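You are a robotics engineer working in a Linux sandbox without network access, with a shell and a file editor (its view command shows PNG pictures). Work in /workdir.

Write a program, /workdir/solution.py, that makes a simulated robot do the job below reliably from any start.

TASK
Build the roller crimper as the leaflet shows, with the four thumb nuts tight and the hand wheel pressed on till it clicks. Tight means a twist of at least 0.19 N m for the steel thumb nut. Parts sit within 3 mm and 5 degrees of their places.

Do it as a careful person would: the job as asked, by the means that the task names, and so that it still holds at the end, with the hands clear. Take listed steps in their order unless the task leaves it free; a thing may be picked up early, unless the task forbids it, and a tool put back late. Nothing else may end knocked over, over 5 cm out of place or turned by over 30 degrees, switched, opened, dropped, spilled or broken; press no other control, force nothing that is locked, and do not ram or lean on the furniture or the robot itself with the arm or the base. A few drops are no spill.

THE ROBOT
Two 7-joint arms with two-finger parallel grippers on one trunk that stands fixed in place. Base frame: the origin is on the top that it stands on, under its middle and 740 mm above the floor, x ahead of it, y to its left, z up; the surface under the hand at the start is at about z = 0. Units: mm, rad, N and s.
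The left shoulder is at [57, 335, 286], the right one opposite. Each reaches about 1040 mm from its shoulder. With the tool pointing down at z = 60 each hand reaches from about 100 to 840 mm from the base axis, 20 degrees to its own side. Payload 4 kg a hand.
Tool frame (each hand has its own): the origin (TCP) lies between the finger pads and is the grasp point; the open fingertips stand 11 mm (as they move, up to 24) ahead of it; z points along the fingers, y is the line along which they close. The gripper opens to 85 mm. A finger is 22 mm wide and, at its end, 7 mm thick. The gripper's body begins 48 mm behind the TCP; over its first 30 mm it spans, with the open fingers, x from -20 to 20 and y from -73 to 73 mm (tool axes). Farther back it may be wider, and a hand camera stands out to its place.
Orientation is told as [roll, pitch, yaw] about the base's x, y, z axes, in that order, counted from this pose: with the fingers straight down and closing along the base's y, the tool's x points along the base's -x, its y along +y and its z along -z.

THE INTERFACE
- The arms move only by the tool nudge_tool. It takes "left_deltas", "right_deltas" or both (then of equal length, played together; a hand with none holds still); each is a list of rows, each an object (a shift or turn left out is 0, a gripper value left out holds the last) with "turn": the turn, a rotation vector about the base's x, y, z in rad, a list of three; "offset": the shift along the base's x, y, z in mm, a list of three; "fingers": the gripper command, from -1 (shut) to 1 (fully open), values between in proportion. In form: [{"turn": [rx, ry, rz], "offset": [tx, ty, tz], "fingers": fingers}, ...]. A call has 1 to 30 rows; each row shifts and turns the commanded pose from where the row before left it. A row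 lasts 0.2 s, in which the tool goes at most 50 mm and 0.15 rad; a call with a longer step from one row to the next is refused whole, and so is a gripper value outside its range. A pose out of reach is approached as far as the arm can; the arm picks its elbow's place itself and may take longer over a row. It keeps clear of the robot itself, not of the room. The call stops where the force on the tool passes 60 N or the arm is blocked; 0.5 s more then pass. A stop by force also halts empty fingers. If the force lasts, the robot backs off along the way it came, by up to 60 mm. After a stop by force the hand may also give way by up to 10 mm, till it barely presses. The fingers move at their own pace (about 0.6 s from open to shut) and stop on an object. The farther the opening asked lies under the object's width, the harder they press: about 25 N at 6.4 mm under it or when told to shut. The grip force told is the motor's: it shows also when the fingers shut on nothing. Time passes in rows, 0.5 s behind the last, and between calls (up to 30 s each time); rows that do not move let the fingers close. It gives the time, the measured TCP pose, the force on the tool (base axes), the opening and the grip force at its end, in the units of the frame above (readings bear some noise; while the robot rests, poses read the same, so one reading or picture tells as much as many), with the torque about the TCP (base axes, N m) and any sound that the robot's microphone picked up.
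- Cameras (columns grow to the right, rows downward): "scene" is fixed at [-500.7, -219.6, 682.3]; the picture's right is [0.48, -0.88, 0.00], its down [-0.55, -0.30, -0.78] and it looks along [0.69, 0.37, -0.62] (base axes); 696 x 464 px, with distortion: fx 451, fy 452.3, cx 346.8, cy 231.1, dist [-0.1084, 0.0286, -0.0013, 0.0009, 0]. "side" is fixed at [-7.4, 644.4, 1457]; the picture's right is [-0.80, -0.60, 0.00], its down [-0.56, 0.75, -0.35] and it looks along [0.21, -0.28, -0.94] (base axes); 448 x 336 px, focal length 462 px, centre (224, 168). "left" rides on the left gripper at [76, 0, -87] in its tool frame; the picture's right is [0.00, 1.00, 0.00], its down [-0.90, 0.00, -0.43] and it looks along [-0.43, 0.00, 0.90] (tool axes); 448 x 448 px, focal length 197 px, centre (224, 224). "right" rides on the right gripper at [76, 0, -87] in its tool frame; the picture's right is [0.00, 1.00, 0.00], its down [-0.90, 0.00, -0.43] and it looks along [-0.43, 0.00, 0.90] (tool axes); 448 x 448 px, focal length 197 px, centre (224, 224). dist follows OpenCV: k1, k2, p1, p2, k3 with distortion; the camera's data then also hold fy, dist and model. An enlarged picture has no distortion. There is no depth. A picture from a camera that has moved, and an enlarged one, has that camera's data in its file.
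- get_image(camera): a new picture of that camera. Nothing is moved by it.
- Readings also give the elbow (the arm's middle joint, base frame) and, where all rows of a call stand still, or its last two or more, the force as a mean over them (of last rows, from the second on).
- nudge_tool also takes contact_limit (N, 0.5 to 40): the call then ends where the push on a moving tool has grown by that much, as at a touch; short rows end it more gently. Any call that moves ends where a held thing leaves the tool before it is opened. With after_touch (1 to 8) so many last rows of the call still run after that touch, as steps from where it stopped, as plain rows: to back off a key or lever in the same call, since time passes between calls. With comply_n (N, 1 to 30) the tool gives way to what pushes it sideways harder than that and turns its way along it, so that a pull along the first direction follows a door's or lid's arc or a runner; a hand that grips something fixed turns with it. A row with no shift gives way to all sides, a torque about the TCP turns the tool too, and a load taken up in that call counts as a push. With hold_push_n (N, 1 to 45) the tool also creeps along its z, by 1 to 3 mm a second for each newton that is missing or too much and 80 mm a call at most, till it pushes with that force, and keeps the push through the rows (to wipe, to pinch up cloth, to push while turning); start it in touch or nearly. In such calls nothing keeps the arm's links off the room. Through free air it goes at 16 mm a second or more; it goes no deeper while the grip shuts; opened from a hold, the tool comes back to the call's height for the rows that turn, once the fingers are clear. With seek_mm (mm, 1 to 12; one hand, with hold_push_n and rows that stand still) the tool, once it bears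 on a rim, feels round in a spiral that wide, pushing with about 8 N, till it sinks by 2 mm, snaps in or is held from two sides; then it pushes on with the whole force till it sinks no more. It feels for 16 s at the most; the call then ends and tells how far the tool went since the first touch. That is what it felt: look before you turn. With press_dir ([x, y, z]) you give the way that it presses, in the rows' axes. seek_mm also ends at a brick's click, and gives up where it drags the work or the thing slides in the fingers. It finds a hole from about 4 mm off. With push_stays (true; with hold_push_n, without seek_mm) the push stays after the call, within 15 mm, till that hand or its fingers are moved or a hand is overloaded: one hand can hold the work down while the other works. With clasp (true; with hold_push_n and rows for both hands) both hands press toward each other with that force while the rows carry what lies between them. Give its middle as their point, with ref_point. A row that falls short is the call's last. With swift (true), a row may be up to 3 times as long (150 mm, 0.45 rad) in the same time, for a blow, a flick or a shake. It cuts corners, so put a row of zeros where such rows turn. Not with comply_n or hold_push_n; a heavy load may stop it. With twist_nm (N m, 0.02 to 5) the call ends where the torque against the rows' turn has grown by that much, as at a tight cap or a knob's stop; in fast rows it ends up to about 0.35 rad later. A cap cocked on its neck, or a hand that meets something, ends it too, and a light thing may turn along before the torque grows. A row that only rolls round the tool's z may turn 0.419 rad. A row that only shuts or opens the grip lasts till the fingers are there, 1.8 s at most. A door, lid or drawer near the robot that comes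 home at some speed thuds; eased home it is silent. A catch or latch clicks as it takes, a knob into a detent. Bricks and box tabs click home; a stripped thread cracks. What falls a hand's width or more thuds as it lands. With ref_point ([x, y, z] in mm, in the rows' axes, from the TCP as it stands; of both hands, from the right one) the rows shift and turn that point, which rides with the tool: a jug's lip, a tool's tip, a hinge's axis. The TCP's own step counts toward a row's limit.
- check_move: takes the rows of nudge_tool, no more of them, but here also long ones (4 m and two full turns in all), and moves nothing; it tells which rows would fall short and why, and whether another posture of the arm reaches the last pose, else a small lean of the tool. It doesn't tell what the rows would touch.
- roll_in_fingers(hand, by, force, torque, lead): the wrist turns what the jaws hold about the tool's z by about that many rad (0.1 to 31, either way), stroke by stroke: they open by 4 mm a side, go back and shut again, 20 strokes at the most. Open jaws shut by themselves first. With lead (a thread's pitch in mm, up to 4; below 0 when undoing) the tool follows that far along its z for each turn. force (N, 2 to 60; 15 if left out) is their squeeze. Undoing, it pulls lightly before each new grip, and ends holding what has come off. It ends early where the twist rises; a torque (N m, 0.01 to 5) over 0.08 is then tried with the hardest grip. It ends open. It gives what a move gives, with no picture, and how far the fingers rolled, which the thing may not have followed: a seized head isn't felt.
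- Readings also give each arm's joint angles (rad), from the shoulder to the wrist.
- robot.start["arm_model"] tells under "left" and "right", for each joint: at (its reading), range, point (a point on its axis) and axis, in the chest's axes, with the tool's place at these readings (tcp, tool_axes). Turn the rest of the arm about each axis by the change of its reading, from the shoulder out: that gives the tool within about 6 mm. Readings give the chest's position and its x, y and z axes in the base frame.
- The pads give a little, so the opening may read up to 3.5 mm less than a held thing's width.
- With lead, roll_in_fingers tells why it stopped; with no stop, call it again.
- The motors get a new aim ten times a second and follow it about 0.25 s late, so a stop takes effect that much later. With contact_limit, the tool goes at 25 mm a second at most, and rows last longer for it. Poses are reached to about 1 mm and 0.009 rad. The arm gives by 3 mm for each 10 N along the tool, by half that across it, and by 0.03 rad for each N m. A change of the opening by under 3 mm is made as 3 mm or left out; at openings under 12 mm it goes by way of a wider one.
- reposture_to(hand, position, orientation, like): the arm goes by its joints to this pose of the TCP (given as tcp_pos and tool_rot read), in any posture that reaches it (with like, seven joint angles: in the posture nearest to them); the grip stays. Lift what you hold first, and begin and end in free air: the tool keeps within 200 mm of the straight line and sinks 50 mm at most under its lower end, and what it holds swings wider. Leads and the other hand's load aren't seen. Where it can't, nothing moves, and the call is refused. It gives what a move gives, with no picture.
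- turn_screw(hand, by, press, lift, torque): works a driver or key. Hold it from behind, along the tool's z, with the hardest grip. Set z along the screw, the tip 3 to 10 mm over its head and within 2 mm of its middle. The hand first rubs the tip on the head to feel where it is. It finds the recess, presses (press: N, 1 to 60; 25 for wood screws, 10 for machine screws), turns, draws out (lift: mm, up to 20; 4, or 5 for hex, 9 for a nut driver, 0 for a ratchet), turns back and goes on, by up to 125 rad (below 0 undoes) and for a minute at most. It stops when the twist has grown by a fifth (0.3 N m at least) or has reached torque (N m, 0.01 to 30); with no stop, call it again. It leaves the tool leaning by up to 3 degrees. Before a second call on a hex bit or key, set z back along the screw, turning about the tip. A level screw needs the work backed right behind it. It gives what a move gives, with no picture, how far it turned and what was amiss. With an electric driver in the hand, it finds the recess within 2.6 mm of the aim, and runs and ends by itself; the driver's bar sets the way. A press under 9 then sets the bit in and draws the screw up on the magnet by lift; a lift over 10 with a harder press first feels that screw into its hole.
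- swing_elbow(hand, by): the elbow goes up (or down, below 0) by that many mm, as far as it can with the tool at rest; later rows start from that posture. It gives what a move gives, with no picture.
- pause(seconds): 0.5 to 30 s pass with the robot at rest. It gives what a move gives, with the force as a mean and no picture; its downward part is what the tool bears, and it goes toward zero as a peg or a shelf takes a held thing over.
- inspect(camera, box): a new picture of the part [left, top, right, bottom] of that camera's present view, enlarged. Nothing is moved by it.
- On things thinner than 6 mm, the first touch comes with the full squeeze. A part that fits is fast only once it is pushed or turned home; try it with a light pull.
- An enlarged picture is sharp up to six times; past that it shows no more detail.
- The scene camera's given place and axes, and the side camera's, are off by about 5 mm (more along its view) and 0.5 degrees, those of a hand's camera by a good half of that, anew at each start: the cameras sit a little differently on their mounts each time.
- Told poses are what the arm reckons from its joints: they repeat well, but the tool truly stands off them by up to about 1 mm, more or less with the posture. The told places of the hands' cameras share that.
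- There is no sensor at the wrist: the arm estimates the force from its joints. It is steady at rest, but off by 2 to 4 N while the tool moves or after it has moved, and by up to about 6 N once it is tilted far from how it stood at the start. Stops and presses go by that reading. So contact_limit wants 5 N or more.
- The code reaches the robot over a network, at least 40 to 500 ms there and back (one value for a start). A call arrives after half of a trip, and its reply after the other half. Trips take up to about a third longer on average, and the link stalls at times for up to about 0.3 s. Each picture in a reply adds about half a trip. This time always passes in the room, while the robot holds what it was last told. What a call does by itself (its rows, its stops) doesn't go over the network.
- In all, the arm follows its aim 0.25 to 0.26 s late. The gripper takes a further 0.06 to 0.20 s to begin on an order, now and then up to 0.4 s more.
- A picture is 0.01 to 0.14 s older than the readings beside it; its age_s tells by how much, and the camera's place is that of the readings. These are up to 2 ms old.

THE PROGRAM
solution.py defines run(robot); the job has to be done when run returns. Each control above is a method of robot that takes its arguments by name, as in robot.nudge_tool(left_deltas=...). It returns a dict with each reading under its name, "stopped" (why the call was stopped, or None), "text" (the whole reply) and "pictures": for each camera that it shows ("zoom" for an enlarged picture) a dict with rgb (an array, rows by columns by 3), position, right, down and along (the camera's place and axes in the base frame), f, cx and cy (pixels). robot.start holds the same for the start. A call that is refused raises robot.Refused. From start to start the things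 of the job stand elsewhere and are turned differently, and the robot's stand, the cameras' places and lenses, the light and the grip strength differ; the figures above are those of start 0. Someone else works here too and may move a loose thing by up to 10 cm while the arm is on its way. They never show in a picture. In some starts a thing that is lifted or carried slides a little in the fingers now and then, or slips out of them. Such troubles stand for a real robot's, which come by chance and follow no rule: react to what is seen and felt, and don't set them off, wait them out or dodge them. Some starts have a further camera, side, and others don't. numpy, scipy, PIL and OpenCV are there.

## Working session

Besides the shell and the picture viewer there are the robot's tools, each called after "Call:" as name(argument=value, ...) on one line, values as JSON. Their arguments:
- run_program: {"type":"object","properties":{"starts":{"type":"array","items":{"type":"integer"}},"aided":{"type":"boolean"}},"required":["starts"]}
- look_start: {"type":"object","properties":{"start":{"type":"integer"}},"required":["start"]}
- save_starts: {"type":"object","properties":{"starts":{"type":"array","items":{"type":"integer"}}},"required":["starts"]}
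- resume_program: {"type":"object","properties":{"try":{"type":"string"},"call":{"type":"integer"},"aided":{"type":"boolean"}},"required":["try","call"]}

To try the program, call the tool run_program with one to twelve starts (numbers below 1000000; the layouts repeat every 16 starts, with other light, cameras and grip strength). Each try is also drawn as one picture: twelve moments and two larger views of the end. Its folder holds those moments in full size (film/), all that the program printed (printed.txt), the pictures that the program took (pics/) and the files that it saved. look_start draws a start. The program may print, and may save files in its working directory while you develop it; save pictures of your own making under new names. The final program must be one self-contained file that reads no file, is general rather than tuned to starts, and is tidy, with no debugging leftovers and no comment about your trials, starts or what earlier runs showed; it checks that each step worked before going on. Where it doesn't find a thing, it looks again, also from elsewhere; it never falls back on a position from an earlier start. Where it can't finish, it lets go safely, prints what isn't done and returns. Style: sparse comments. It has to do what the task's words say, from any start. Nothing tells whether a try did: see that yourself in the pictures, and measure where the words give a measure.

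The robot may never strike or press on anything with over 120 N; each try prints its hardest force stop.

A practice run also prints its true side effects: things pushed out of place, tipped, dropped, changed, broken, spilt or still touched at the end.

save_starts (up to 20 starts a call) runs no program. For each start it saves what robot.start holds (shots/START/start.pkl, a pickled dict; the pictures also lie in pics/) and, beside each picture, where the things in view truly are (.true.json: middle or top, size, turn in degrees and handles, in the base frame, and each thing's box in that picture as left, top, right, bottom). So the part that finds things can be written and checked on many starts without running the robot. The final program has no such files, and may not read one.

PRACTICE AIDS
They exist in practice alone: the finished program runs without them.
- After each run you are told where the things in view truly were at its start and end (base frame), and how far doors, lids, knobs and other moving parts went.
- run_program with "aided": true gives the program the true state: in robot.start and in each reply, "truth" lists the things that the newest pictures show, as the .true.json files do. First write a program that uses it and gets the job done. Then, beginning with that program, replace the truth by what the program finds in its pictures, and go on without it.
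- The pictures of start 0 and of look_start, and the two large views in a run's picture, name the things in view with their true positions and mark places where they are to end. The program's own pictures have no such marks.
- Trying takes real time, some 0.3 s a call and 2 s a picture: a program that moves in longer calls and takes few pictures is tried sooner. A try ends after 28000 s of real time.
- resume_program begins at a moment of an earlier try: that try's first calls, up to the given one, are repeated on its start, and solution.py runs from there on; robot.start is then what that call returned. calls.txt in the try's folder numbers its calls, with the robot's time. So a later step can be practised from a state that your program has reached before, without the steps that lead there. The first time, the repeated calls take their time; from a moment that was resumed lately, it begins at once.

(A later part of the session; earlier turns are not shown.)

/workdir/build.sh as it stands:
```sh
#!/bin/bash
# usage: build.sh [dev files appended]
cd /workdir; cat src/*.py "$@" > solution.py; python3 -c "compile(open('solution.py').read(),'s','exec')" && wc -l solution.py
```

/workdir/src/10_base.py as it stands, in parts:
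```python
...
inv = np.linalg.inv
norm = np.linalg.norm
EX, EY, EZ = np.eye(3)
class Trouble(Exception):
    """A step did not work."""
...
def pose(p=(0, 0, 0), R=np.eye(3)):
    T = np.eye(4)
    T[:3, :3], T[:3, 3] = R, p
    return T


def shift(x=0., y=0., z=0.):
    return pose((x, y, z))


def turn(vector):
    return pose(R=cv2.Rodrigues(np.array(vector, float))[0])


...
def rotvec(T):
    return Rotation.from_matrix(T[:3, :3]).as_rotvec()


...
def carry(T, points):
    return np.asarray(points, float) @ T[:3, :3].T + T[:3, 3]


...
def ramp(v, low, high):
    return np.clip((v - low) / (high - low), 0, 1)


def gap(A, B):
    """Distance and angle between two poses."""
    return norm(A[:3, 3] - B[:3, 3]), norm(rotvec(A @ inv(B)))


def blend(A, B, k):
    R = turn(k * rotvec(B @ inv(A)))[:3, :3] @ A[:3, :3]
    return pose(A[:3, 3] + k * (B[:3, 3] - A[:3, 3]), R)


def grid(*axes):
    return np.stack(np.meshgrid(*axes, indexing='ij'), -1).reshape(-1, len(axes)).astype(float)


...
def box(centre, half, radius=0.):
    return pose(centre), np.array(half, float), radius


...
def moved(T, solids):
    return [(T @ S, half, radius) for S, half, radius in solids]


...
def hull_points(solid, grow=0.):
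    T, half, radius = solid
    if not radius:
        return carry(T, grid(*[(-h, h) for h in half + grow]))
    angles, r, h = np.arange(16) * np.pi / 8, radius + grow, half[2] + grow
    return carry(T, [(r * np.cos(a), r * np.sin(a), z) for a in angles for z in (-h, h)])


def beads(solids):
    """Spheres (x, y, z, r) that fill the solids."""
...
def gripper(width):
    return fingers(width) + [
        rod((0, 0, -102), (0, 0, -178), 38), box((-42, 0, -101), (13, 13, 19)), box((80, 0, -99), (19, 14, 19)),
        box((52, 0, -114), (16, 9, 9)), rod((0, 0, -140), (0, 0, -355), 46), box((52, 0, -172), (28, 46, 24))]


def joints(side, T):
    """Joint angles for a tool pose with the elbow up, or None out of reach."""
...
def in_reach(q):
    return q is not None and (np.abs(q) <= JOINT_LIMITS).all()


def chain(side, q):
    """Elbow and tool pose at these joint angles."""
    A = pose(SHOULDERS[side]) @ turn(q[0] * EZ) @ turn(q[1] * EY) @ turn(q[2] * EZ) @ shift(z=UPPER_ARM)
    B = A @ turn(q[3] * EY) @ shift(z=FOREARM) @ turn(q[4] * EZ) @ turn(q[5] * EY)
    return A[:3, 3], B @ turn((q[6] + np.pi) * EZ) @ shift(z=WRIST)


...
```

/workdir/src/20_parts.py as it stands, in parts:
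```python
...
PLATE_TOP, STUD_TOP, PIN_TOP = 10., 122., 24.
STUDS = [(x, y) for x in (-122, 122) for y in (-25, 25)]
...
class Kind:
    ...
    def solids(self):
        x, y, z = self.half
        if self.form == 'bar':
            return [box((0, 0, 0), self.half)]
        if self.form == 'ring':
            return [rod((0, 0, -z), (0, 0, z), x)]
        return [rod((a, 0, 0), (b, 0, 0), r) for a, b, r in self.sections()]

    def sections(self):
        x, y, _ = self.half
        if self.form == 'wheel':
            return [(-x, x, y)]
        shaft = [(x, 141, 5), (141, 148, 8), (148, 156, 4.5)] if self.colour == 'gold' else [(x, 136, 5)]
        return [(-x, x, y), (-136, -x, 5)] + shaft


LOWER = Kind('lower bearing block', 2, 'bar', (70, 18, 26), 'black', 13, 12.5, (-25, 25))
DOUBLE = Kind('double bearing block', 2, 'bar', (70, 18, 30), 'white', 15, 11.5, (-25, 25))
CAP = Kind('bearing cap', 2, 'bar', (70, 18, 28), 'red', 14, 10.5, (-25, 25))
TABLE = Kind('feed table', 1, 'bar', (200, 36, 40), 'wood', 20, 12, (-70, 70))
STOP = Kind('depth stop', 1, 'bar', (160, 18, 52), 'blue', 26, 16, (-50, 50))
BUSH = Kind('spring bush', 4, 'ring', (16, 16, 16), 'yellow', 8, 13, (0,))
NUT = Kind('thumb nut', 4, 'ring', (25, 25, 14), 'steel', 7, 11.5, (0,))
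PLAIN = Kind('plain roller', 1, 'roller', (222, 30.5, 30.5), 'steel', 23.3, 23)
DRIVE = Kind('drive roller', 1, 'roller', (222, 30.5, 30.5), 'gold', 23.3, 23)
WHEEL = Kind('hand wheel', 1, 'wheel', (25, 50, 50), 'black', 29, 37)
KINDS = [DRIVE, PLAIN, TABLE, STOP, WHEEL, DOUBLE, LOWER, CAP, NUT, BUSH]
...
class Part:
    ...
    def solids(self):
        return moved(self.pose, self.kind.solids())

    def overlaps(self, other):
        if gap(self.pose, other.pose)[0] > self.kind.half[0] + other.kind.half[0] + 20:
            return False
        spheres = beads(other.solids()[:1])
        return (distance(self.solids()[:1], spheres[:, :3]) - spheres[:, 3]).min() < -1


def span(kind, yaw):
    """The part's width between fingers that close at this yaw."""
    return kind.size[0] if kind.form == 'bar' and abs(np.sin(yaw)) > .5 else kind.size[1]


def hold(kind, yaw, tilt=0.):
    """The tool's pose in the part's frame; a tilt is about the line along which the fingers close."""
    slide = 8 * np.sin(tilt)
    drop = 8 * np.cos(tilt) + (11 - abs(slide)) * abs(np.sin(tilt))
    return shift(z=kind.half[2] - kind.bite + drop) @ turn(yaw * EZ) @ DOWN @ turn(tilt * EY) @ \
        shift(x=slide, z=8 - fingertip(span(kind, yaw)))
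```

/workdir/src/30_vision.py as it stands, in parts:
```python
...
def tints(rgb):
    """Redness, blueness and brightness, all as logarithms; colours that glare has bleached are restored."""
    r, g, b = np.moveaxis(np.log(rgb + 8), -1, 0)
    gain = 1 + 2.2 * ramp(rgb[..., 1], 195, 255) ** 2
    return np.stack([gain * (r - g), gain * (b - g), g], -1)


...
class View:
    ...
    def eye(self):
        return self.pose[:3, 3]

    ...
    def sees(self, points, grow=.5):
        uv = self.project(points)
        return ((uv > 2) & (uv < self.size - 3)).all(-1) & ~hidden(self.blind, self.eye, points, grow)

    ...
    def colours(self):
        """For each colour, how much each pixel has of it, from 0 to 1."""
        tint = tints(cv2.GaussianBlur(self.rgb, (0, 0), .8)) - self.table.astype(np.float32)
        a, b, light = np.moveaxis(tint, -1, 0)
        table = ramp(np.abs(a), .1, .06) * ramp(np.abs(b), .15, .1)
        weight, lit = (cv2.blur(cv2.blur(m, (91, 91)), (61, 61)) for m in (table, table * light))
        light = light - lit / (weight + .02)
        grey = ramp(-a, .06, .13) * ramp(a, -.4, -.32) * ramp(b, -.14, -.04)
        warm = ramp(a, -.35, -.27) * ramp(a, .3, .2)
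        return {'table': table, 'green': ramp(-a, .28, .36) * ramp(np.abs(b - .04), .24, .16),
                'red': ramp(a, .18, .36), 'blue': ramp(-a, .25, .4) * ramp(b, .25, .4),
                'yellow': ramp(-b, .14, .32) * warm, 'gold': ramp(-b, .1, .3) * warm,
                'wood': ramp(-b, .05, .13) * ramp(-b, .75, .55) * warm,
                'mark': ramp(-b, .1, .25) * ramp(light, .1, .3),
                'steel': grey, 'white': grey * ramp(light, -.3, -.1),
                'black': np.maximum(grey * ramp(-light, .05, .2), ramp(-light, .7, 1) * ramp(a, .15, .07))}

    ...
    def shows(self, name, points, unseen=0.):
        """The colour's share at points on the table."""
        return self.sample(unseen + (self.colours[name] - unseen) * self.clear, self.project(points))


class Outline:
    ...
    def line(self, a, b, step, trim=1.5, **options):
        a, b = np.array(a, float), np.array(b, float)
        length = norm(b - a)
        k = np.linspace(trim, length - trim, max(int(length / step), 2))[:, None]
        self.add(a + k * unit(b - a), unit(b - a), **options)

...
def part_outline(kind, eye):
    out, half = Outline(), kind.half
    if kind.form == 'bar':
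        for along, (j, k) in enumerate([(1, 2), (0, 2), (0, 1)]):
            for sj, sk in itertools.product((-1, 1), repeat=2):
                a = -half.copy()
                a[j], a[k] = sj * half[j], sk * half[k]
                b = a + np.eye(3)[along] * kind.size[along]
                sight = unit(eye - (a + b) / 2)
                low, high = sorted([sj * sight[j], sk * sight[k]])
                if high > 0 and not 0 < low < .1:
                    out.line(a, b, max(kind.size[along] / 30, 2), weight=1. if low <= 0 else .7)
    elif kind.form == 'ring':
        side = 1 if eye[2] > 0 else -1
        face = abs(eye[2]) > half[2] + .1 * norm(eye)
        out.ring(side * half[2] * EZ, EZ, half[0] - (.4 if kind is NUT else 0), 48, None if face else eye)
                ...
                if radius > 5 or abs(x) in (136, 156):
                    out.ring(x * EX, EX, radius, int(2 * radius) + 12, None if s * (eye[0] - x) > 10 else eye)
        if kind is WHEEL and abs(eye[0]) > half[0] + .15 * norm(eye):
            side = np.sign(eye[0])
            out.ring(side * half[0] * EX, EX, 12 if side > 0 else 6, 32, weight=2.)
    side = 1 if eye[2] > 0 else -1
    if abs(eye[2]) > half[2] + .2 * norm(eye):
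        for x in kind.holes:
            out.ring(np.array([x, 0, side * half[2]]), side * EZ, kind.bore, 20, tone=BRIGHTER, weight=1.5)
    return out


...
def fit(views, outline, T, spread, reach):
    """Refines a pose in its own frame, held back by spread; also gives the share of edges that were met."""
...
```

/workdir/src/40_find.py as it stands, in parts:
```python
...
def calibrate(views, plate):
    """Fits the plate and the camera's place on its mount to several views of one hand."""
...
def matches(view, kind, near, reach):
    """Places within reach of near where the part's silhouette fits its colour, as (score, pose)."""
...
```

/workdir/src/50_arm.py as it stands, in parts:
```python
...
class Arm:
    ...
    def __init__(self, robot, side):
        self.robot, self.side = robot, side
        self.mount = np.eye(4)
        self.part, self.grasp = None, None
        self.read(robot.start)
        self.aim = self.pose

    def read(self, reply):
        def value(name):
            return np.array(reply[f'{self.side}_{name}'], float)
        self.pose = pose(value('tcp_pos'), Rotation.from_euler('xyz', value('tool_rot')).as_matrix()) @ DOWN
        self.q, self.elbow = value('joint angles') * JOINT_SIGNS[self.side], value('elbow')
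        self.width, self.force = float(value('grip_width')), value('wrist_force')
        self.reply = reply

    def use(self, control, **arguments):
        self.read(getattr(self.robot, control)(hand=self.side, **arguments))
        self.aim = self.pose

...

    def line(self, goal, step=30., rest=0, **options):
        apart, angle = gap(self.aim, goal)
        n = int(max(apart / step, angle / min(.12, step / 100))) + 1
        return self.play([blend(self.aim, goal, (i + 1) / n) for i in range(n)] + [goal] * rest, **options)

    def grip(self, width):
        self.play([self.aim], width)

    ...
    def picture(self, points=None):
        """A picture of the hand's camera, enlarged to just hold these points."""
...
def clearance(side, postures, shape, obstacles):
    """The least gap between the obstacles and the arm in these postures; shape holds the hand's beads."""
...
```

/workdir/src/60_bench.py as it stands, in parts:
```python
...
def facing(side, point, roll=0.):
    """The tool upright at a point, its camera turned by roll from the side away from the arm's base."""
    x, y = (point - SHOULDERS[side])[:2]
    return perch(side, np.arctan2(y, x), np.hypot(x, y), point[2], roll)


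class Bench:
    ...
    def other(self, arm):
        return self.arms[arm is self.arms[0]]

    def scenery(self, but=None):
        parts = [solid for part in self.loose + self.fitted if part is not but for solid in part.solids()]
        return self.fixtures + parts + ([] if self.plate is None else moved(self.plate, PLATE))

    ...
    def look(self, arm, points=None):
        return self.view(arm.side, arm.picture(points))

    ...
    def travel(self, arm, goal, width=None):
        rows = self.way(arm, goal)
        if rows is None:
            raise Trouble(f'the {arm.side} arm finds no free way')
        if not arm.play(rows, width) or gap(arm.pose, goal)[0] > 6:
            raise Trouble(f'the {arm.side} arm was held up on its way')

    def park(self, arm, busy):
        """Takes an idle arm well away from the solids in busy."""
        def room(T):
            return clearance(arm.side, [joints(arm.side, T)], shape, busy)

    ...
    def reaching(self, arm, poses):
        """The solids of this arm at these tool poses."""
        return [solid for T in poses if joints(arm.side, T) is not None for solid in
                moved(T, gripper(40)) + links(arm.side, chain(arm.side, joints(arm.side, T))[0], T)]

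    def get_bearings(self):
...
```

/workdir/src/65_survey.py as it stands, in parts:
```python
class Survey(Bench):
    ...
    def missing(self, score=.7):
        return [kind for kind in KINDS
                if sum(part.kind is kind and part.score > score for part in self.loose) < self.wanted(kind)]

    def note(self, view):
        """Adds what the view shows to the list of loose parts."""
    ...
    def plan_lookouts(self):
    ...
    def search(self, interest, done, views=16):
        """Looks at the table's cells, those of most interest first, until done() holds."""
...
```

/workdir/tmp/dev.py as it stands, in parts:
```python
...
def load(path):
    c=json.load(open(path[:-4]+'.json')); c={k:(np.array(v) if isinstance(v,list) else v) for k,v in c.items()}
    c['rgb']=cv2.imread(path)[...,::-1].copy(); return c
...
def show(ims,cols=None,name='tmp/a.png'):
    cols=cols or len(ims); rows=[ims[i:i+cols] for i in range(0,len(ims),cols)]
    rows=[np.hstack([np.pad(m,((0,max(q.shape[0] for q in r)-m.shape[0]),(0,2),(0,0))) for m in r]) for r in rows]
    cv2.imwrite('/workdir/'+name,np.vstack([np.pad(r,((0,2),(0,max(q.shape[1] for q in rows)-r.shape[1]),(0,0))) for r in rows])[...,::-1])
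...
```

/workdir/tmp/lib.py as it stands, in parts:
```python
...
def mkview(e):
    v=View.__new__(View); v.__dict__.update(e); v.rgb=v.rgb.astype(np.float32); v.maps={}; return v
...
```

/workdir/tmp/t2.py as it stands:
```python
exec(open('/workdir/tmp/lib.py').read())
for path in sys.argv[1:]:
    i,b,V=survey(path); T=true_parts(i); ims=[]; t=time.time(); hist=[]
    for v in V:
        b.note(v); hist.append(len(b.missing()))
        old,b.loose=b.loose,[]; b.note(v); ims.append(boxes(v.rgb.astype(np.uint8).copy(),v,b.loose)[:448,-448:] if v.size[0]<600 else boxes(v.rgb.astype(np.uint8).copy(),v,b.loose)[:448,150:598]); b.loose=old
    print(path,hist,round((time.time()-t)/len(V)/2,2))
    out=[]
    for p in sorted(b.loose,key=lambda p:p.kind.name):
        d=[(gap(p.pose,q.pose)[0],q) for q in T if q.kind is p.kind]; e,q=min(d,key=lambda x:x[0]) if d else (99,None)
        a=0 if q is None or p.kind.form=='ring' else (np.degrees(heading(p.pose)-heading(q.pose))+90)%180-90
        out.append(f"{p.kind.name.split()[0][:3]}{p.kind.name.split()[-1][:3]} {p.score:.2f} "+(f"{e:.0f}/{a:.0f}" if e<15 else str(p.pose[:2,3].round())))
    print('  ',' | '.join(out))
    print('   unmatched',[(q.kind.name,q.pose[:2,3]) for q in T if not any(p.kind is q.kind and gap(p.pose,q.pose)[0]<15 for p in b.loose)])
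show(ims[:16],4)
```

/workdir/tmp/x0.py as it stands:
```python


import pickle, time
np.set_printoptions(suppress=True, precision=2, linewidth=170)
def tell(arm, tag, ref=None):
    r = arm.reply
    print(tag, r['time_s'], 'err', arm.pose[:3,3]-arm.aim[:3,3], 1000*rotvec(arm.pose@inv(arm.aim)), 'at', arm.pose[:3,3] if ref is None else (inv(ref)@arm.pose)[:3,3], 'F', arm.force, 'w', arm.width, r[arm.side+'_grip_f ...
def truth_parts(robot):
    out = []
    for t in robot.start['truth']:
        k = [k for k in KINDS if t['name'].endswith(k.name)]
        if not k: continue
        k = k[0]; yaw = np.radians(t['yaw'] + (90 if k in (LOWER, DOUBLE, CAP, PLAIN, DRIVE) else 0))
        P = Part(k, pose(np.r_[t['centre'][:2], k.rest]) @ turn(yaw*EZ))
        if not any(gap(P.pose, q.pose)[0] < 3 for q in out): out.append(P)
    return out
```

```bash
cd /workdir; df -h . | tail -1; du -sh runs; cat > src/70_handle.py <<'EOF'


# ---------------------------------------------------------------- taking and setting down

def strain(side, T):
    """How awkward a tool pose is for the arm; infinite out of reach."""
    q = joints(side, T)
    if not in_reach(q) or q[5] < .2:
        return np.inf
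    return .2 * abs(q[6]) + 2 * max(abs(q[6]) - 1.5, 0) + 3 * max(q[3] - 2.25, .7 - q[3], 0) + max(abs(q[4]) - 1, 0)


def lean(T):
    return np.arccos(np.clip(abs(T[2, 2]), 0, 1))


@dataclass
class Plan:
    cost: float
    arm: Arm
    part: Part
    grasp: np.ndarray
    span: float
    opening: float

    @property
    def tool(self):
        return self.part.pose @ self.grasp

    @property
    def hover(self):
        return self.tool @ shift(z=-(125 if self.part.kind.size[0] > 100 else 82) / np.cos(lean(self.tool)))


class Handling(Survey):
    """Picks parts up and knows how they lie in the hand."""

    def room(self, arm, poses, width, obstacles):
        postures = [joints(arm.side, T) for T in poses]
        if not all(map(in_reach, postures)):
            return -np.inf
        return clearance(arm.side, postures, beads(gripper(width)), obstacles + self.walls)

    def delivery(self, arm, kind, grasp, width, seats):
        """The easiest way to bring a part, held so, to one of the seats: (cost, seat, the part's pose there)."""
        options = []
        for seat, spin in itertools.product(seats, kind.symmetries()):
            T = self.plate @ seat @ spin @ grasp
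            if lean(T) <= (.6 if kind.form in ('roller', 'wheel') else .04 if kind is NUT else .15):
                options.append((strain(arm.side, T) + 3 * lean(T), seat, spin, T))
        for cost, seat, spin, T in sorted(options, key=lambda option: option[0])[:12]:
            poses = [shift(z=rise) @ T for rise in (0, 40, STUD_TOP + 45 - seat[2, 3])]
            if cost < np.inf and self.room(arm, poses, width + 6, self.scenery()) > .3:
                return cost, seat, spin
        return None

    def plans(self, part, seats):
        """Ways to pick a part up, the best first; those that cannot go straight to a seat cost more."""
        kind, options, found = part.kind, [], []
        for arm, yaw, tilt in itertools.product(self.arms, kind.yaws(), (0, .2, -.2, .4, -.4, .6, -.6, .8, -.8)):
            plan = Plan(0, arm, part, hold(kind, yaw, tilt), span(kind, yaw), 0)
            plan.cost = strain(arm.side, plan.tool) + 3 * abs(tilt) + 2 * (plan.span > 60)
            if plan.cost + strain(arm.side, plan.hover) < np.inf:
                options.append(plan)
        others = self.scenery(but=part)
        for plan in sorted(options, key=lambda plan: plan.cost):
            if found and plan.cost > min(p.cost for p in found):
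                break
            poses = [blend(plan.tool, plan.hover, k) for k in (0, .2, .5, 1)]
            for spare in (14, 8):
                plan.opening = min(plan.span + spare, 85)
                room = self.room(plan.arm, poses, plan.opening, others)
                if room > 6:
                    break
            low = carry(plan.tool, beads(gripper(plan.opening))[:, :3])[:, 2] - beads(gripper(plan.opening))[:, 3]
            if room < 2 or low.min() < 1 or self.room(plan.arm, poses[:1], plan.opening, self.fixtures) < 8:
                continue
            direct = plan.span < 60 and self.delivery(plan.arm, kind, plan.grasp, plan.span, seats)
            if direct or kind.form in ('bar', 'ring'):
                plan.cost += .3 * max(9 - room, 0) + (direct[0] if direct else 5)
                found.append(plan)
        return sorted(found, key=lambda plan: plan.cost)

    def measure(self, arm, part):
        """A close look at a loose part; False if it is not where it was."""
        kind, margin = part.kind, 14 + .1 * part.kind.size[0]
        view = self.look(arm, np.vstack([hull_points(solid, margin) for solid in part.solids()]))
        found = matches(view, kind, part.pose[:3, 3], margin)
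        trace(self, 'measure', view, kind, part.pose, found and found[0][0])  #dbg
        if not found or found[0][0] < .5:
            return False
        T = found[0][1]
        if (T[:3, 0] @ part.pose[:3, 0] < 0) and kind.form != 'ring':
            T = T @ turn(np.pi * EZ)
        if kind is DRIVE or kind is WHEEL:
            T = T @ turn(np.pi * EZ) if pointing(view, kind, T) < 0 else T
        spread = [5, 5, .01, 1e-4, 1e-4, 1e-4 if kind.form == 'ring' else .08]
        T, share = fit([view], kind.outline, T, spread, 3)
        trace(self, 'fitted', view, kind, T, share, (inv(part.pose) @ T)[:2, 3])  #dbg
        part.pose, part.score = T, max(found[0][0], .9)
        return share > .45

    def lost(self, arm, place):
        """Looks again for the parts round a place where things are not as they were."""
        view = self.look(arm)
        for part in self.loose:
            if view.sees(part.pose[None, :3, 3], 10)[0]:
                part.score = min(part.score, .5)
        self.note(view)
        self.search(.02 + np.exp(-(norm(self.cells - place, axis=1) / 150) ** 2), lambda: not self.missing())

    def take(self, plan):
        """Picks a part up from just above it; False if that did not work."""
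        arm, part = plan.arm, plan.part
        arm.line(blend(plan.tool, plan.hover, .55), width=plan.opening)
        arm.line(plan.tool, 4, contact_limit=7)
        tell(arm, 'down')  #dbg
        if gap(arm.pose, plan.tool)[0] < 2.5:
            arm.grip(0)
            tell(arm, 'shut')  #dbg
            if -4 < arm.width - plan.span < 2.5:
                self.loose.remove(part)
                arm.part, arm.grasp, arm.span = part, inv(arm.pose) @ part.pose, plan.span
                if part.kind.form in ('roller', 'wheel'):
                    self.fixtures.append(part.cradle())
                arm.line(shift(z=12) @ arm.aim, 6)
                arm.line(plan.hover)
                return True
            arm.grip(plan.opening)
        arm.line(plan.hover)
        return False

    def in_hand(self, arm):
        """Measures how the part lies in the fingers; False if it is gone."""
        part, kind = arm.part, arm.part.kind
        if arm.width < arm.span - 5:
            return False
        points = np.vstack([hull_points(solid, 8) for solid in moved(arm.pose @ arm.grasp, kind.solids())])
        picture, arm.part = arm.picture(points), None
        view, arm.part = self.view(arm.side, picture), part
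        spread = [2, 2, .6, .005, .01, 1e-4 if kind.form == 'ring' else .015]
        T, share = fit([view], kind.outline, arm.pose @ arm.grasp, spread, 2.5)
        d = inv(arm.pose @ arm.grasp) @ T  #dbg
        trace(self, 'in hand', view, kind, T, share, d[:3, 3], 1000 * rotvec(d))  #dbg
        arm.grasp = inv(arm.pose) @ T
        return share > .4

    def fetch(self, kind, seats):
        """Returns an arm that holds a part of this kind."""
        for _ in range(14):
            if not any(part.kind is kind for part in self.loose):
                self.search(np.ones(len(self.cells)), lambda: kind not in self.missing())
            plans = [plan for part in self.loose if part.kind is kind for plan in self.plans(part, seats)[:1]]
            if not plans:
                raise Trouble(f'no {kind.name} can be reached')
            plan = min(plans, key=lambda plan: plan.cost - 5 * min(plan.part.score, .8))
            arm, part = plan.arm, plan.part
            print('plan', kind.name, arm.side, part.pose[:2, 3].round(), round(plan.cost, 2), round(lean(plan.tool), 2), plan.opening, arm.q)  #dbg
            self.park(self.other(arm), self.reaching(arm, [plan.tool, plan.hover] + [
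                facing(arm.side, carry(self.plate @ seat, (0, 0, 100))) for seat in seats]))
            self.travel(arm, plan.hover, plan.opening)
            if not self.measure(arm, part):
                self.loose.remove(part)
                self.lost(arm, part.pose[:3, 3])
                continue
            apart, angle = gap(plan.hover, arm.pose)
            if apart < 8 and angle < .15 and self.take(plan):
                return arm
        raise Trouble(f'the {kind.name} could not be picked up')
EOF
cat > src/80_job.py <<'EOF'


# ---------------------------------------------------------------- the job

def leaflet_steps():
    """The kinds of part in the leaflet's order, each with its seats in the plate's frame."""
    def blocks(z):
        return [shift(x, 0, PLATE_TOP + z) @ turn(np.pi / 2 * EZ) for x in (-122, 122)]

    def rings(z):
        return [shift(x, y, PLATE_TOP + z) for x, y in STUDS]

    return [(LOWER, blocks(13)), (PLAIN, [shift(z=PLATE_TOP + 26)]), (DOUBLE, blocks(41)),
            (DRIVE, [shift(z=PLATE_TOP + 56)]), (CAP, blocks(70)), (BUSH, rings(92)), (NUT, rings(107)),
            (WHEEL, [shift(160.5, 0, PLATE_TOP + 56)]), (TABLE, [shift(0, -54, PLATE_TOP + 20)]),
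            (STOP, [shift(0, 45, PLATE_TOP + 26)])]


def entry(kind, seat):
    """How far above its seat a part is when it meets the studs, pins or grooves."""
    if kind.form == 'roller':
        return kind.half[1]
    return (PIN_TOP if kind in (TABLE, STOP) else STUD_TOP) - seat[2, 3] + kind.half[2]


class Job(Handling):

    def sight_plate(self, arm):
        """The plate's pose as this hand's camera sees it from where it is."""
        view = self.look(arm, carry(self.plate, grid((-150, 150), (-80, 80), [PLATE_TOP])))
        view.blind += [solid for part in self.fitted + self.loose for solid in part.solids()]
        T, share = fit([view], plate_outline, self.plate, [2, 2, .01, 1e-5, 1e-5, .01], 2.5)
        d = inv(self.plate) @ T  #dbg
        trace(self, 'plate', view, None, T, share, d[:2, 3], 1000 * rotvec(d)[2:])  #dbg
        return T if share > .5 else self.plate

    def insert(self, arm, target, height):
        """Lowers the held part onto its target; height is where it must find its way in."""
        kind = arm.part.kind
        ring = [(np.cos(a), np.sin(a)) for a in np.arange(0, 6.28, np.pi / 3)]
        tries = [(0, 0), *(1.5 * np.array(ring))] if kind.form != 'roller' else [(x, 0) for x in (0, 2, -2, 4, -4)]
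        for x, y in tries:
            goal = target @ shift(x, y) @ inv(arm.grasp) @ inv(arm.pose) @ arm.aim
            arm.line(shift(z=height + 4) @ goal, 10)
            arm.line(shift(z=-1.5) @ goal, 4, contact_limit=8)
            left = (inv(target) @ arm.pose @ arm.grasp)[2, 3]
            tell(arm, f'insert {x:.1f} {y:.1f} left {(inv(target) @ arm.pose @ arm.grasp)[:3, 3]}')  #dbg
            if left < 2:
                return True
            arm.line(shift(z=height + 4 - left) @ arm.aim, 10)
        return False

    def put(self, kind, seats):
        arm = self.fetch(kind, seats)
        _, seat, spin = self.delivery(arm, kind, inv(arm.grasp), arm.span, seats)
        goal = self.plate @ seat @ spin @ inv(arm.grasp)
        height, top = entry(kind, seat), STUD_TOP + 28 - seat[2, 3] + kind.half[2]
        if kind is WHEEL:
            height, goal = 0, shift(*16 * self.plate[:3, 0]) @ goal
        self.travel(arm, shift(z=top) @ goal)
        arm.line(shift(z=height + 8) @ goal, 20, rest=1)
        self.in_hand(arm)
        target = self.sight_plate(arm) @ seat @ spin
        if kind in (NUT, WHEEL):
            return self.special(arm, target, height, seat, seats, top)  #dbg
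        if not self.insert(arm, target, height):
            raise Trouble(f'the {kind.name} does not go on')
        self.leave(arm, seat, seats, top)

    def leave(self, arm, seat, seats, top):
        arm.grip(arm.span + 8)
        self.fitted.append(Part(arm.part.kind, self.plate @ seat))
        arm.part = None
        seats[:] = [s for s in seats if s is not seat]
        arm.line(shift(z=top) @ arm.aim, 25)

    def prepare(self):
        for view in self.get_bearings():
            self.note(view)
        for arm in self.arms:
            self.calibrate(arm)
        self.plan_lookouts()
        self.search(np.exp(-(norm(self.cells - self.plate[:3, 3], axis=1) / 600) ** 2), lambda: not self.missing())
EOF
python3 - <<'EOF'
p='/workdir/src/20_parts.py'; s=open(p).read()
s=s.replace('''    def sections(self):''','''    def symmetries(self):
        count = 18 if self.form == 'ring' else 1 if self is DRIVE or self is WHEEL else 2
        return [turn(2 * np.pi * i / count * EZ) for i in range(count)]

    def yaws(self):
        """The ways in which the fingers can close on it."""
        count = 24 if self.form == 'ring' else 4 if self.form == 'bar' and self.size[0] <= 70 else 2
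        return 2 * np.pi * np.arange(count) / count

    def outline(self, eye):
        return part_outline(self, eye)

    def sections(self):''')
s=s.replace('''    def overlaps(self, other):''','''    def cradle(self):
        half = (60, 22, 7) if self.kind.form == 'roller' else (19, 25, 7)
        return moved(self.pose, [box((0, 0, 7 - self.kind.rest), half)])[0]

    def overlaps(self, other):''')
open(p,'w').write(s)
p='/workdir/src/30_vision.py'; s=open(p).read()
s=s.replace('''    if kind.form == 'bar':
        for along,''','''    if kind.form == 'bar':
        half = half - .2
        for along,''').replace("b = a + np.eye(3)[along] * kind.size[along]","b = a + 2 * half * np.eye(3)[along]").replace("out.ring(np.array([x, 0, side * half[2]])","out.ring(np.array([x, 0, side * kind.half[2]])")
open(p,'w').write(s)
p='/workdir/src/50_arm.py'; s=open(p).read()
s=s.replace("self.part, self.grasp = None, None","self.part, self.grasp, self.span = None, None, 0")
s=s.replace("def line(self, goal, step=30., rest=0, **options):","def line(self, goal, step=30., rest=0, **options):")
open(p,'w').write(s)
p='/workdir/src/40_find.py'; s=open(p).read()
s+='''

def pointing(view, kind, T):
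    """Above zero if the drive roller's stub, or the wheel's red face, is at the +x end of this pose."""
    if kind is WHEEL:
        side = np.sign(carry(inv(T), view.eye)[0])
        face = carry(T, grid([side * kind.half[0]], np.arange(-9, 10, 2), np.arange(-9, 10, 2)))
        return side * (view.shows('red', face).mean() - .15)
    ends = [carry(T, s * grid(np.arange(141, 154), np.arange(-3, 4), [0])) for s in (1, -1)]
    return view.shows('table', ends[1], .5).mean() - view.shows('table', ends[0], .5).mean()
'''
open(p,'w').write(s)
EOF
cat > tmp/dbg.py <<'EOF'


import pickle, time
np.set_printoptions(suppress=True, precision=2, linewidth=170)
LOG = []
def tell(arm, tag):
    r = arm.reply
    print('  ', tag, r['time_s'], 'err', (arm.pose[:3,3]-arm.aim[:3,3]).round(1), (1000*rotvec(arm.pose@inv(arm.aim))).round(), 'z', arm.pose[2,3], 'F', arm.force, 'w', arm.width, (r['stopped'] or '')[:70])
def trace(b, tag, v, kind, T, *info):
    print('  ', tag, len(LOG), *[np.round(i, 2) if not isinstance(i, (str, list)) else i for i in info])
    png = None if LOG and getattr(v, 'logged', None) is not None else cv2.imencode('.png', v.rgb.astype(np.uint8))[1].tobytes()
    if png: v.logged = len(LOG)
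    LOG.append(dict(tag=tag, kind=kind and kind.name, T=T, info=info, png=png, src=v.logged, view=dict(told=v.told, pose=v.pose, f=v.f, centre=v.centre, bulge=v.bulge, size=v.size, table=v.table, blind=list(v.blind))))
def dump(b):
    pickle.dump(LOG, open('log.pkl', 'wb'))
def state(b):
    return dict(plate=b.plate, edges=b.edges, fixtures=list(b.fixtures), walls=b.walls, tints=b.tints,
        arms=[(a.mount, a.part and a.part.kind.name, a.grasp, a.span, a.aim) for a in b.arms],
        loose=[(p.kind.name, p.pose, p.score) for p in b.loose], fitted=[(p.kind.name, p.pose, p.score) for p in b.fitted])
def restore(b, s):
    K = {k.name: k for k in KINDS}
    b.plate, b.edges, b.fixtures, b.walls, b.tints = s['plate'], s['edges'], s['fixtures'], s['walls'], s['tints']
    b.loose, b.fitted = ([Part(K[n], T, c) for n, T, c in s[key]] for key in ('loose', 'fitted'))
    for a, (m, n, g, w, aim) in zip(b.arms, s['arms']):
        a.mount, a.part, a.grasp, a.span, a.aim = m, n and Part(K[n], np.eye(4)), g, w, aim
    b.plan_lookouts()
class Counted:
    def __init__(self, robot, n=0): self.robot, self.n, self.start, self.Refused = robot, n, robot.start, robot.Refused
    def __getattr__(self, name):
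        def call(**k):
            self.n += 1
            return getattr(self.robot, name)(**k)
        return call
STATES = {}
def mark(b, tag):
    STATES[b.robot.n] = state(b); pickle.dump(STATES, open('states.pkl', 'wb')); print('##', tag, 'call', b.robot.n)
EOF
cat > tmp/x5.py <<'EOF'
def run(robot):
    b = Job(Counted(robot))
    try:
        b.prepare()
        for kind, seats in leaflet_steps():
            while seats:
                mark(b, kind.name)
                if kind is NUT: return
                b.put(kind, seats)
    finally:
        dump(b)
EOF
./build.sh tmp/dbg.py tmp/x5.py
```

```text
/dev/vda        252G  1.7G   80G   3% /
133M	runs
1318 solution.py
```

Call:
run_program(starts=[2])

```text
start 2: the program crashed; ended at 1550 s after 642 calls; force stops 0; side effects: none; picture: runs/011_start2/film.png
truly, at the start (base frame, mm): lower bearing block middle [180.0, -86.0, 13.0], turned -49.0 degrees; lower bearing block middle [494.0, -191.0, 13.0], turned -61.0 degrees; plain roller middle [296.0, 334.0, 23.0], turned -86.0 degrees; double bearing block middle [242.0, -327.0, 15.0], turned 70.0 degrees; double bearing block middle [486.0, -20.0, 15.0], turned -151.0 degrees; drive roller middle [380.0, 420.0, 23.0], turned -87.0 degrees; bearing cap middle [352.0, -284.0, 14.0], turned 62.0 degrees; bearing cap middle [543.0, -265.0, 14.0], turned -32.0 degrees; spring bush middle [437.0, -122.0, 8.0], turned -145.0 degrees; spring bush middle [230.0, 49.0, 8.0], turned 64.0 degrees; spring bush middle [484.0, -134.0, 8.0], turned -153.0 degrees; spring bush middle [196.0, -177.0, 8.0], turned 37.0 degrees; feed table middle [366.0, 491.0, 20.0], turned -1.0 degrees; depth stop middle [383.0, 648.0, 26.0], turned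 -70.0 degrees; steel thumb nut middle [111.0, -170.0, 7.0], turned 0.0 degrees; steel thumb nut middle [246.0, -103.0, 7.0], turned 30.0 degrees
truly, at the end (base frame, mm): lower bearing block middle [180.0, -86.0, 13.0], turned -49.0 degrees; lower bearing block middle [368.0, 28.0, 23.0], turned -90.0 degrees; plain roller middle [296.0, 334.0, 23.0], turned -86.0 degrees; double bearing block middle [242.0, -327.0, 15.0], turned 70.0 degrees; double bearing block middle [486.0, -20.0, 15.0], turned -151.0 degrees; drive roller middle [380.0, 420.0, 23.0], turned -87.0 degrees; bearing cap middle [352.0, -284.0, 14.0], turned 62.0 degrees; bearing cap middle [543.0, -265.0, 14.0], turned -32.0 degrees; spring bush middle [437.0, -122.0, 8.0], turned -145.0 degrees; spring bush middle [230.0, 49.0, 8.0], turned 64.0 degrees; spring bush middle [484.0, -134.0, 8.0], turned -153.0 degrees; spring bush middle [196.0, -177.0, 8.0], turned 37.0 degrees; feed table middle [366.0, 491.0, 20.0], turned -1.0 degrees; depth stop middle [383.0, 648.0, 26.0], turned -70.0 degrees; steel thumb nut middle [111.0, -170.0, 7.0], turned 0.0 degrees; steel thumb nut middle [246.0, -103.0, 7.0], turned 30.0 degrees
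rr [ 0.2  0.1 -0.8] [ 0.  0. -3.] z 36.9 F [0.5 0.3 0. ] w 17.9 
   in hand 2 0.93 [ 0.48 -0.42  0.31] [-2.49  3.13 -1.56]
   plate 3 0.98 [-0.05  0.67] [-0.29]
   insert 0.0 0.0 left [0.98 0.26 0.11] 158.8 err [0.8 0.5 0.7] [-2.  3. -3.] z 46.7 F [ 1.6 -0.6  2.9] w 17.9 
## lower bearing block call 67
plan lower bearing block left [180. -86.] 0.35 0.0 32 [ 0.73 -0.09  0.43  1.83  0.04  1.4  -0.05]
   measure 4 []
plan lower bearing block left [177. -85.] 0.35 0.0 32 [-0.05 -0.07 -0.5   1.81 -0.04  1.4   0.05]
   measure 5 []
plan lower bearing block left [177. -85.] 0.35 0.0 32 [ 0.39 -0.09 -0.88  1.8  -0.07  1.4   0.12]
   measure 6 []
plan lower bearing block left [178. -86.] 0.35 0.0 32 [ 1.03  0.23 -1.86  1.8   0.22  1.42 -0.27]
   measure 7 []
plan lower bearing block left [178. -86.] 0.35 0.0 32 [ 0.93  0.29 -1.84  1.79  0.29  1.44 -0.36]
   measure 8 0.41
plan lower bearing block left [177. -86.] 0.35 0.0 32 [ 0.89  0.33 -1.85  1.79  0.32  1.45 -0.42]
   measure 9 []
plan lower bearing block left [179. -85.] 0.35 0.0 32 [ 0.87  0.36 -1.87  1.8   0.34  1.46 -0.46]
   measure 10 0.41
plan lower bearing block left [177. -85.] 0.35 0.0 32 [ 0.87  0.35 -1.86  1.79  0.34  1.46 -0.45]
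   measure 11 []
plan lower bearing block left [180. -85.] 0.35 0.0 32 [ 0.87  0.34 -1.86  1.8   0.34  1.46 -0.45]
   measure 12 0.41
plan lower bearing block left [178. -86.] 0.35 0.0 32 [ 0.88  0.35 -1.86  1.79  0.33  1.46 -0.43]
   measure 13 0.43
plan lower bearing block left [178. -86.] 0.35 0.0 32 [ 0.89  0.35 -1.87  1.8   0.34  1.45 -0.44]
   measure 14 []
plan lower bearing block left [177. -86.] 0.35 0.0 32 [ 0.86  0.37 -1.87  1.8   0.35  1.47 -0.47]
   measure 15 []
plan lower bearing block left [177. -86.] 0.35 0.0 32 [ 0.89  0.34 -1.86  1.8   0.33  1.45 -0.43]
   measure 16 0.42
plan lower bearing block left [177. -85.] 0.35 0.0 32 [ 0.9   0.34 -1.86  1.8   0.33  1.45 -0.43]
   measure 17 []
Traceback (most recent call last):
  File "solution.py", line 1316, in run
    b.put(kind, seats)
    ~~~~~^^^^^^^^^^^^^
  File "solution.py", line 1242, in put
    arm = self.fetch(kind, seats)
  File "solution.py", line 1188, in fetch
    raise Trouble(f'the {kind.name} could not be picked up')
<run_path>.Trouble: the lower bearing block could not be picked up
```

```bash
cd /workdir; cat >> tmp/lib.py <<'EOF'
def getlog(path):
    L=pickle.load(open(path+'/log.pkl','rb'))
    for e in L:
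        e['v']=mkview(dict(e['view'],rgb=cv2.imdecode(np.frombuffer(L[e['src']]['png'],np.uint8),1)))
    return L
def label(im,t): cv2.putText(im,t,(4,14),0,.45,(255,0,255),1); return im
def cmap(v,c): return np.repeat((255*v.colours[c]*(.5+.5*v.clear))[...,None],3,2).astype(np.uint8)
EOF
python3 - <<'EOF'
exec(open('tmp/lib.py').read())
L=getlog('runs/011_start2'); ims=[]
for i in (0,4):
    v=L[i]['v']; ims+=[v.rgb.astype(np.uint8),cmap(v,'black'),cmap(v,'table')]; print(v.table, v.rgb[224,224], v.rgb[224,100])
show(ims,3)
EOF
```

```text
[ 0.23 -0.28  4.94] [72. 66. 57.] [204. 163. 124.]
[ 0.17 -0.24  4.97] [108. 109. 103.] [186. 164. 138.]
```

View /workdir/tmp/a.png

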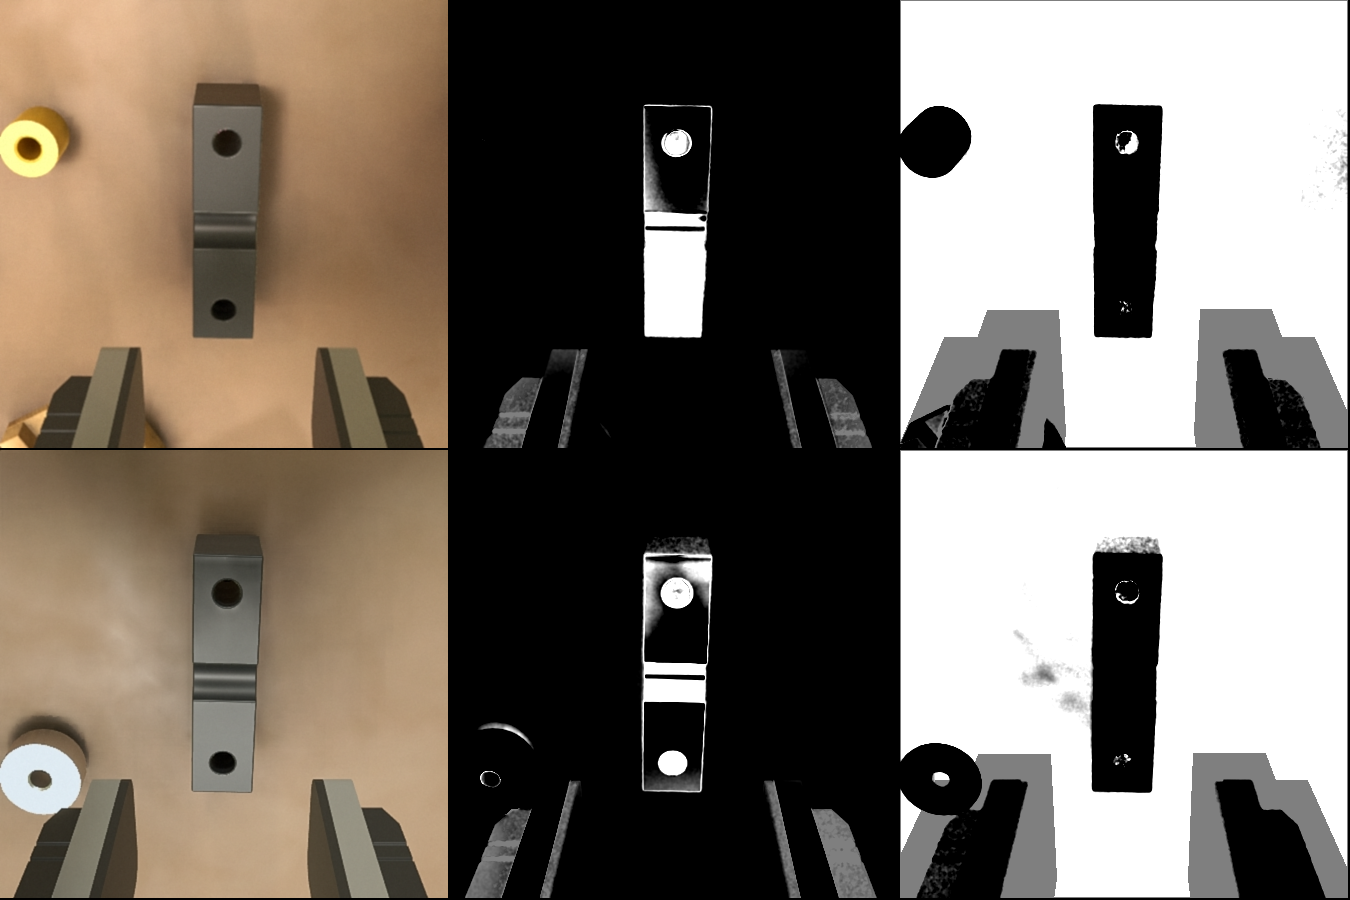

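```bash
cd /workdir; python3 - <<'EOF'
p='/workdir/src/30_vision.py'; s=open(p).read()
s=s.replace('''    gain = 1 + 2.2 * ramp(rgb[..., 1], 195, 255) ** 2
    return np.stack([gain * (r - g), gain * (b - g), g], -1)''','''    glare = ramp(rgb[..., 1], 195, 255) ** 2
    return np.stack([(1 + 2.2 * glare) * (r - g), (1 + 2.2 * glare) * (b - g), g + .4 * glare], -1)''')
s=s.replace("'white': grey * ramp(light, -.3, -.1)","'white': grey * ramp(light, -.35, .15)").replace("grey * ramp(-light, .05, .2)","grey * ramp(light, .35, .1)")
open(p,'w').write(s)
p='/workdir/src/60_bench.py'; s=open(p).read()
s=s.replace('''            raise Trouble(f'the {arm.side} arm was held up on its way')
''','''            raise Trouble(f'the {arm.side} arm was held up on its way')
        if norm(arm.elbow - chain(arm.side, joints(arm.side, goal))[0]) > 80:
            q0, t0 = arm.q, arm.reply['time_s']  #dbg
            arm.use('swing_elbow', by=150)
            print('   swing', q0[[0, 2]], arm.q[[0, 2]], round(arm.reply['time_s'] - t0, 1), gap(arm.pose, goal)[0].round(1), (arm.reply['stopped'] or '')[:60])  #dbg
''')
open(p,'w').write(s)
p='/workdir/src/70_handle.py'; s=open(p).read()
s=s.replace("for _ in range(14):","for _ in range(3):  # TODO")
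open(p,'w').write(s)
EOF
timeout 300 python3 tmp/t2.py runs/010_start3 runs/010_start0; ./build.sh tmp/dbg.py tmp/x5.py
```

```text
runs/010_start3 [6, 5, 4, 4, 3, 2, 2, 1, 1, 1, 1, 1, 1, 0, 0, 0, 0, 0] 0.38
   beacap 0.99 2/3 | beacap 0.97 2/3 | depsto 0.93 2/-1 | doublo 0.97 5/2 | doublo 0.97 2/0 | drirol 0.93 10/0 | feetab 0.99 1/0 | hanwhe 0.73 [ 293. -216.] | lowblo 0.94 1/-3 | lowblo 0.89 2/-1 | plarol 0.92 2/-1 | sprbus 0.99 3/0 | sprbus 0.99 2/0 | sprbus 0.98 3/0 | sprbus 0.91 1/0 | thunut 0.98 1/0 | thunut 0.97 [ 245. -131.] | thunut 0.95 [ 282. -286.] | thunut 0.95 4/0
   unmatched []
runs/010_start0 [7, 4, 2, 1, 1, 1, 0, 0, 0, 0, 0, 0, 0, 0, 0, 0, 0, 0] 0.54
   beacap 1.00 2/1 | beacap 0.96 3/1 | depsto 0.99 1/0 | doublo 0.98 1/2 | doublo 0.96 1/1 | drirol 0.91 7/1 | feetab 0.95 2/1 | hanwhe 0.83 [ 211. -189.] | lowblo 0.92 3/2 | lowblo 0.89 1/-1 | plarol 0.93 4/0 | sprbus 0.99 2/0 | sprbus 0.99 1/0 | sprbus 0.97 3/0 | sprbus 0.95 2/0 | thunut 0.99 2/0 | thunut 0.97 [ 252. -110.] | thunut 0.96 [ 299. -178.] | thunut 0.71 8/0
   unmatched []
1322 solution.py
```

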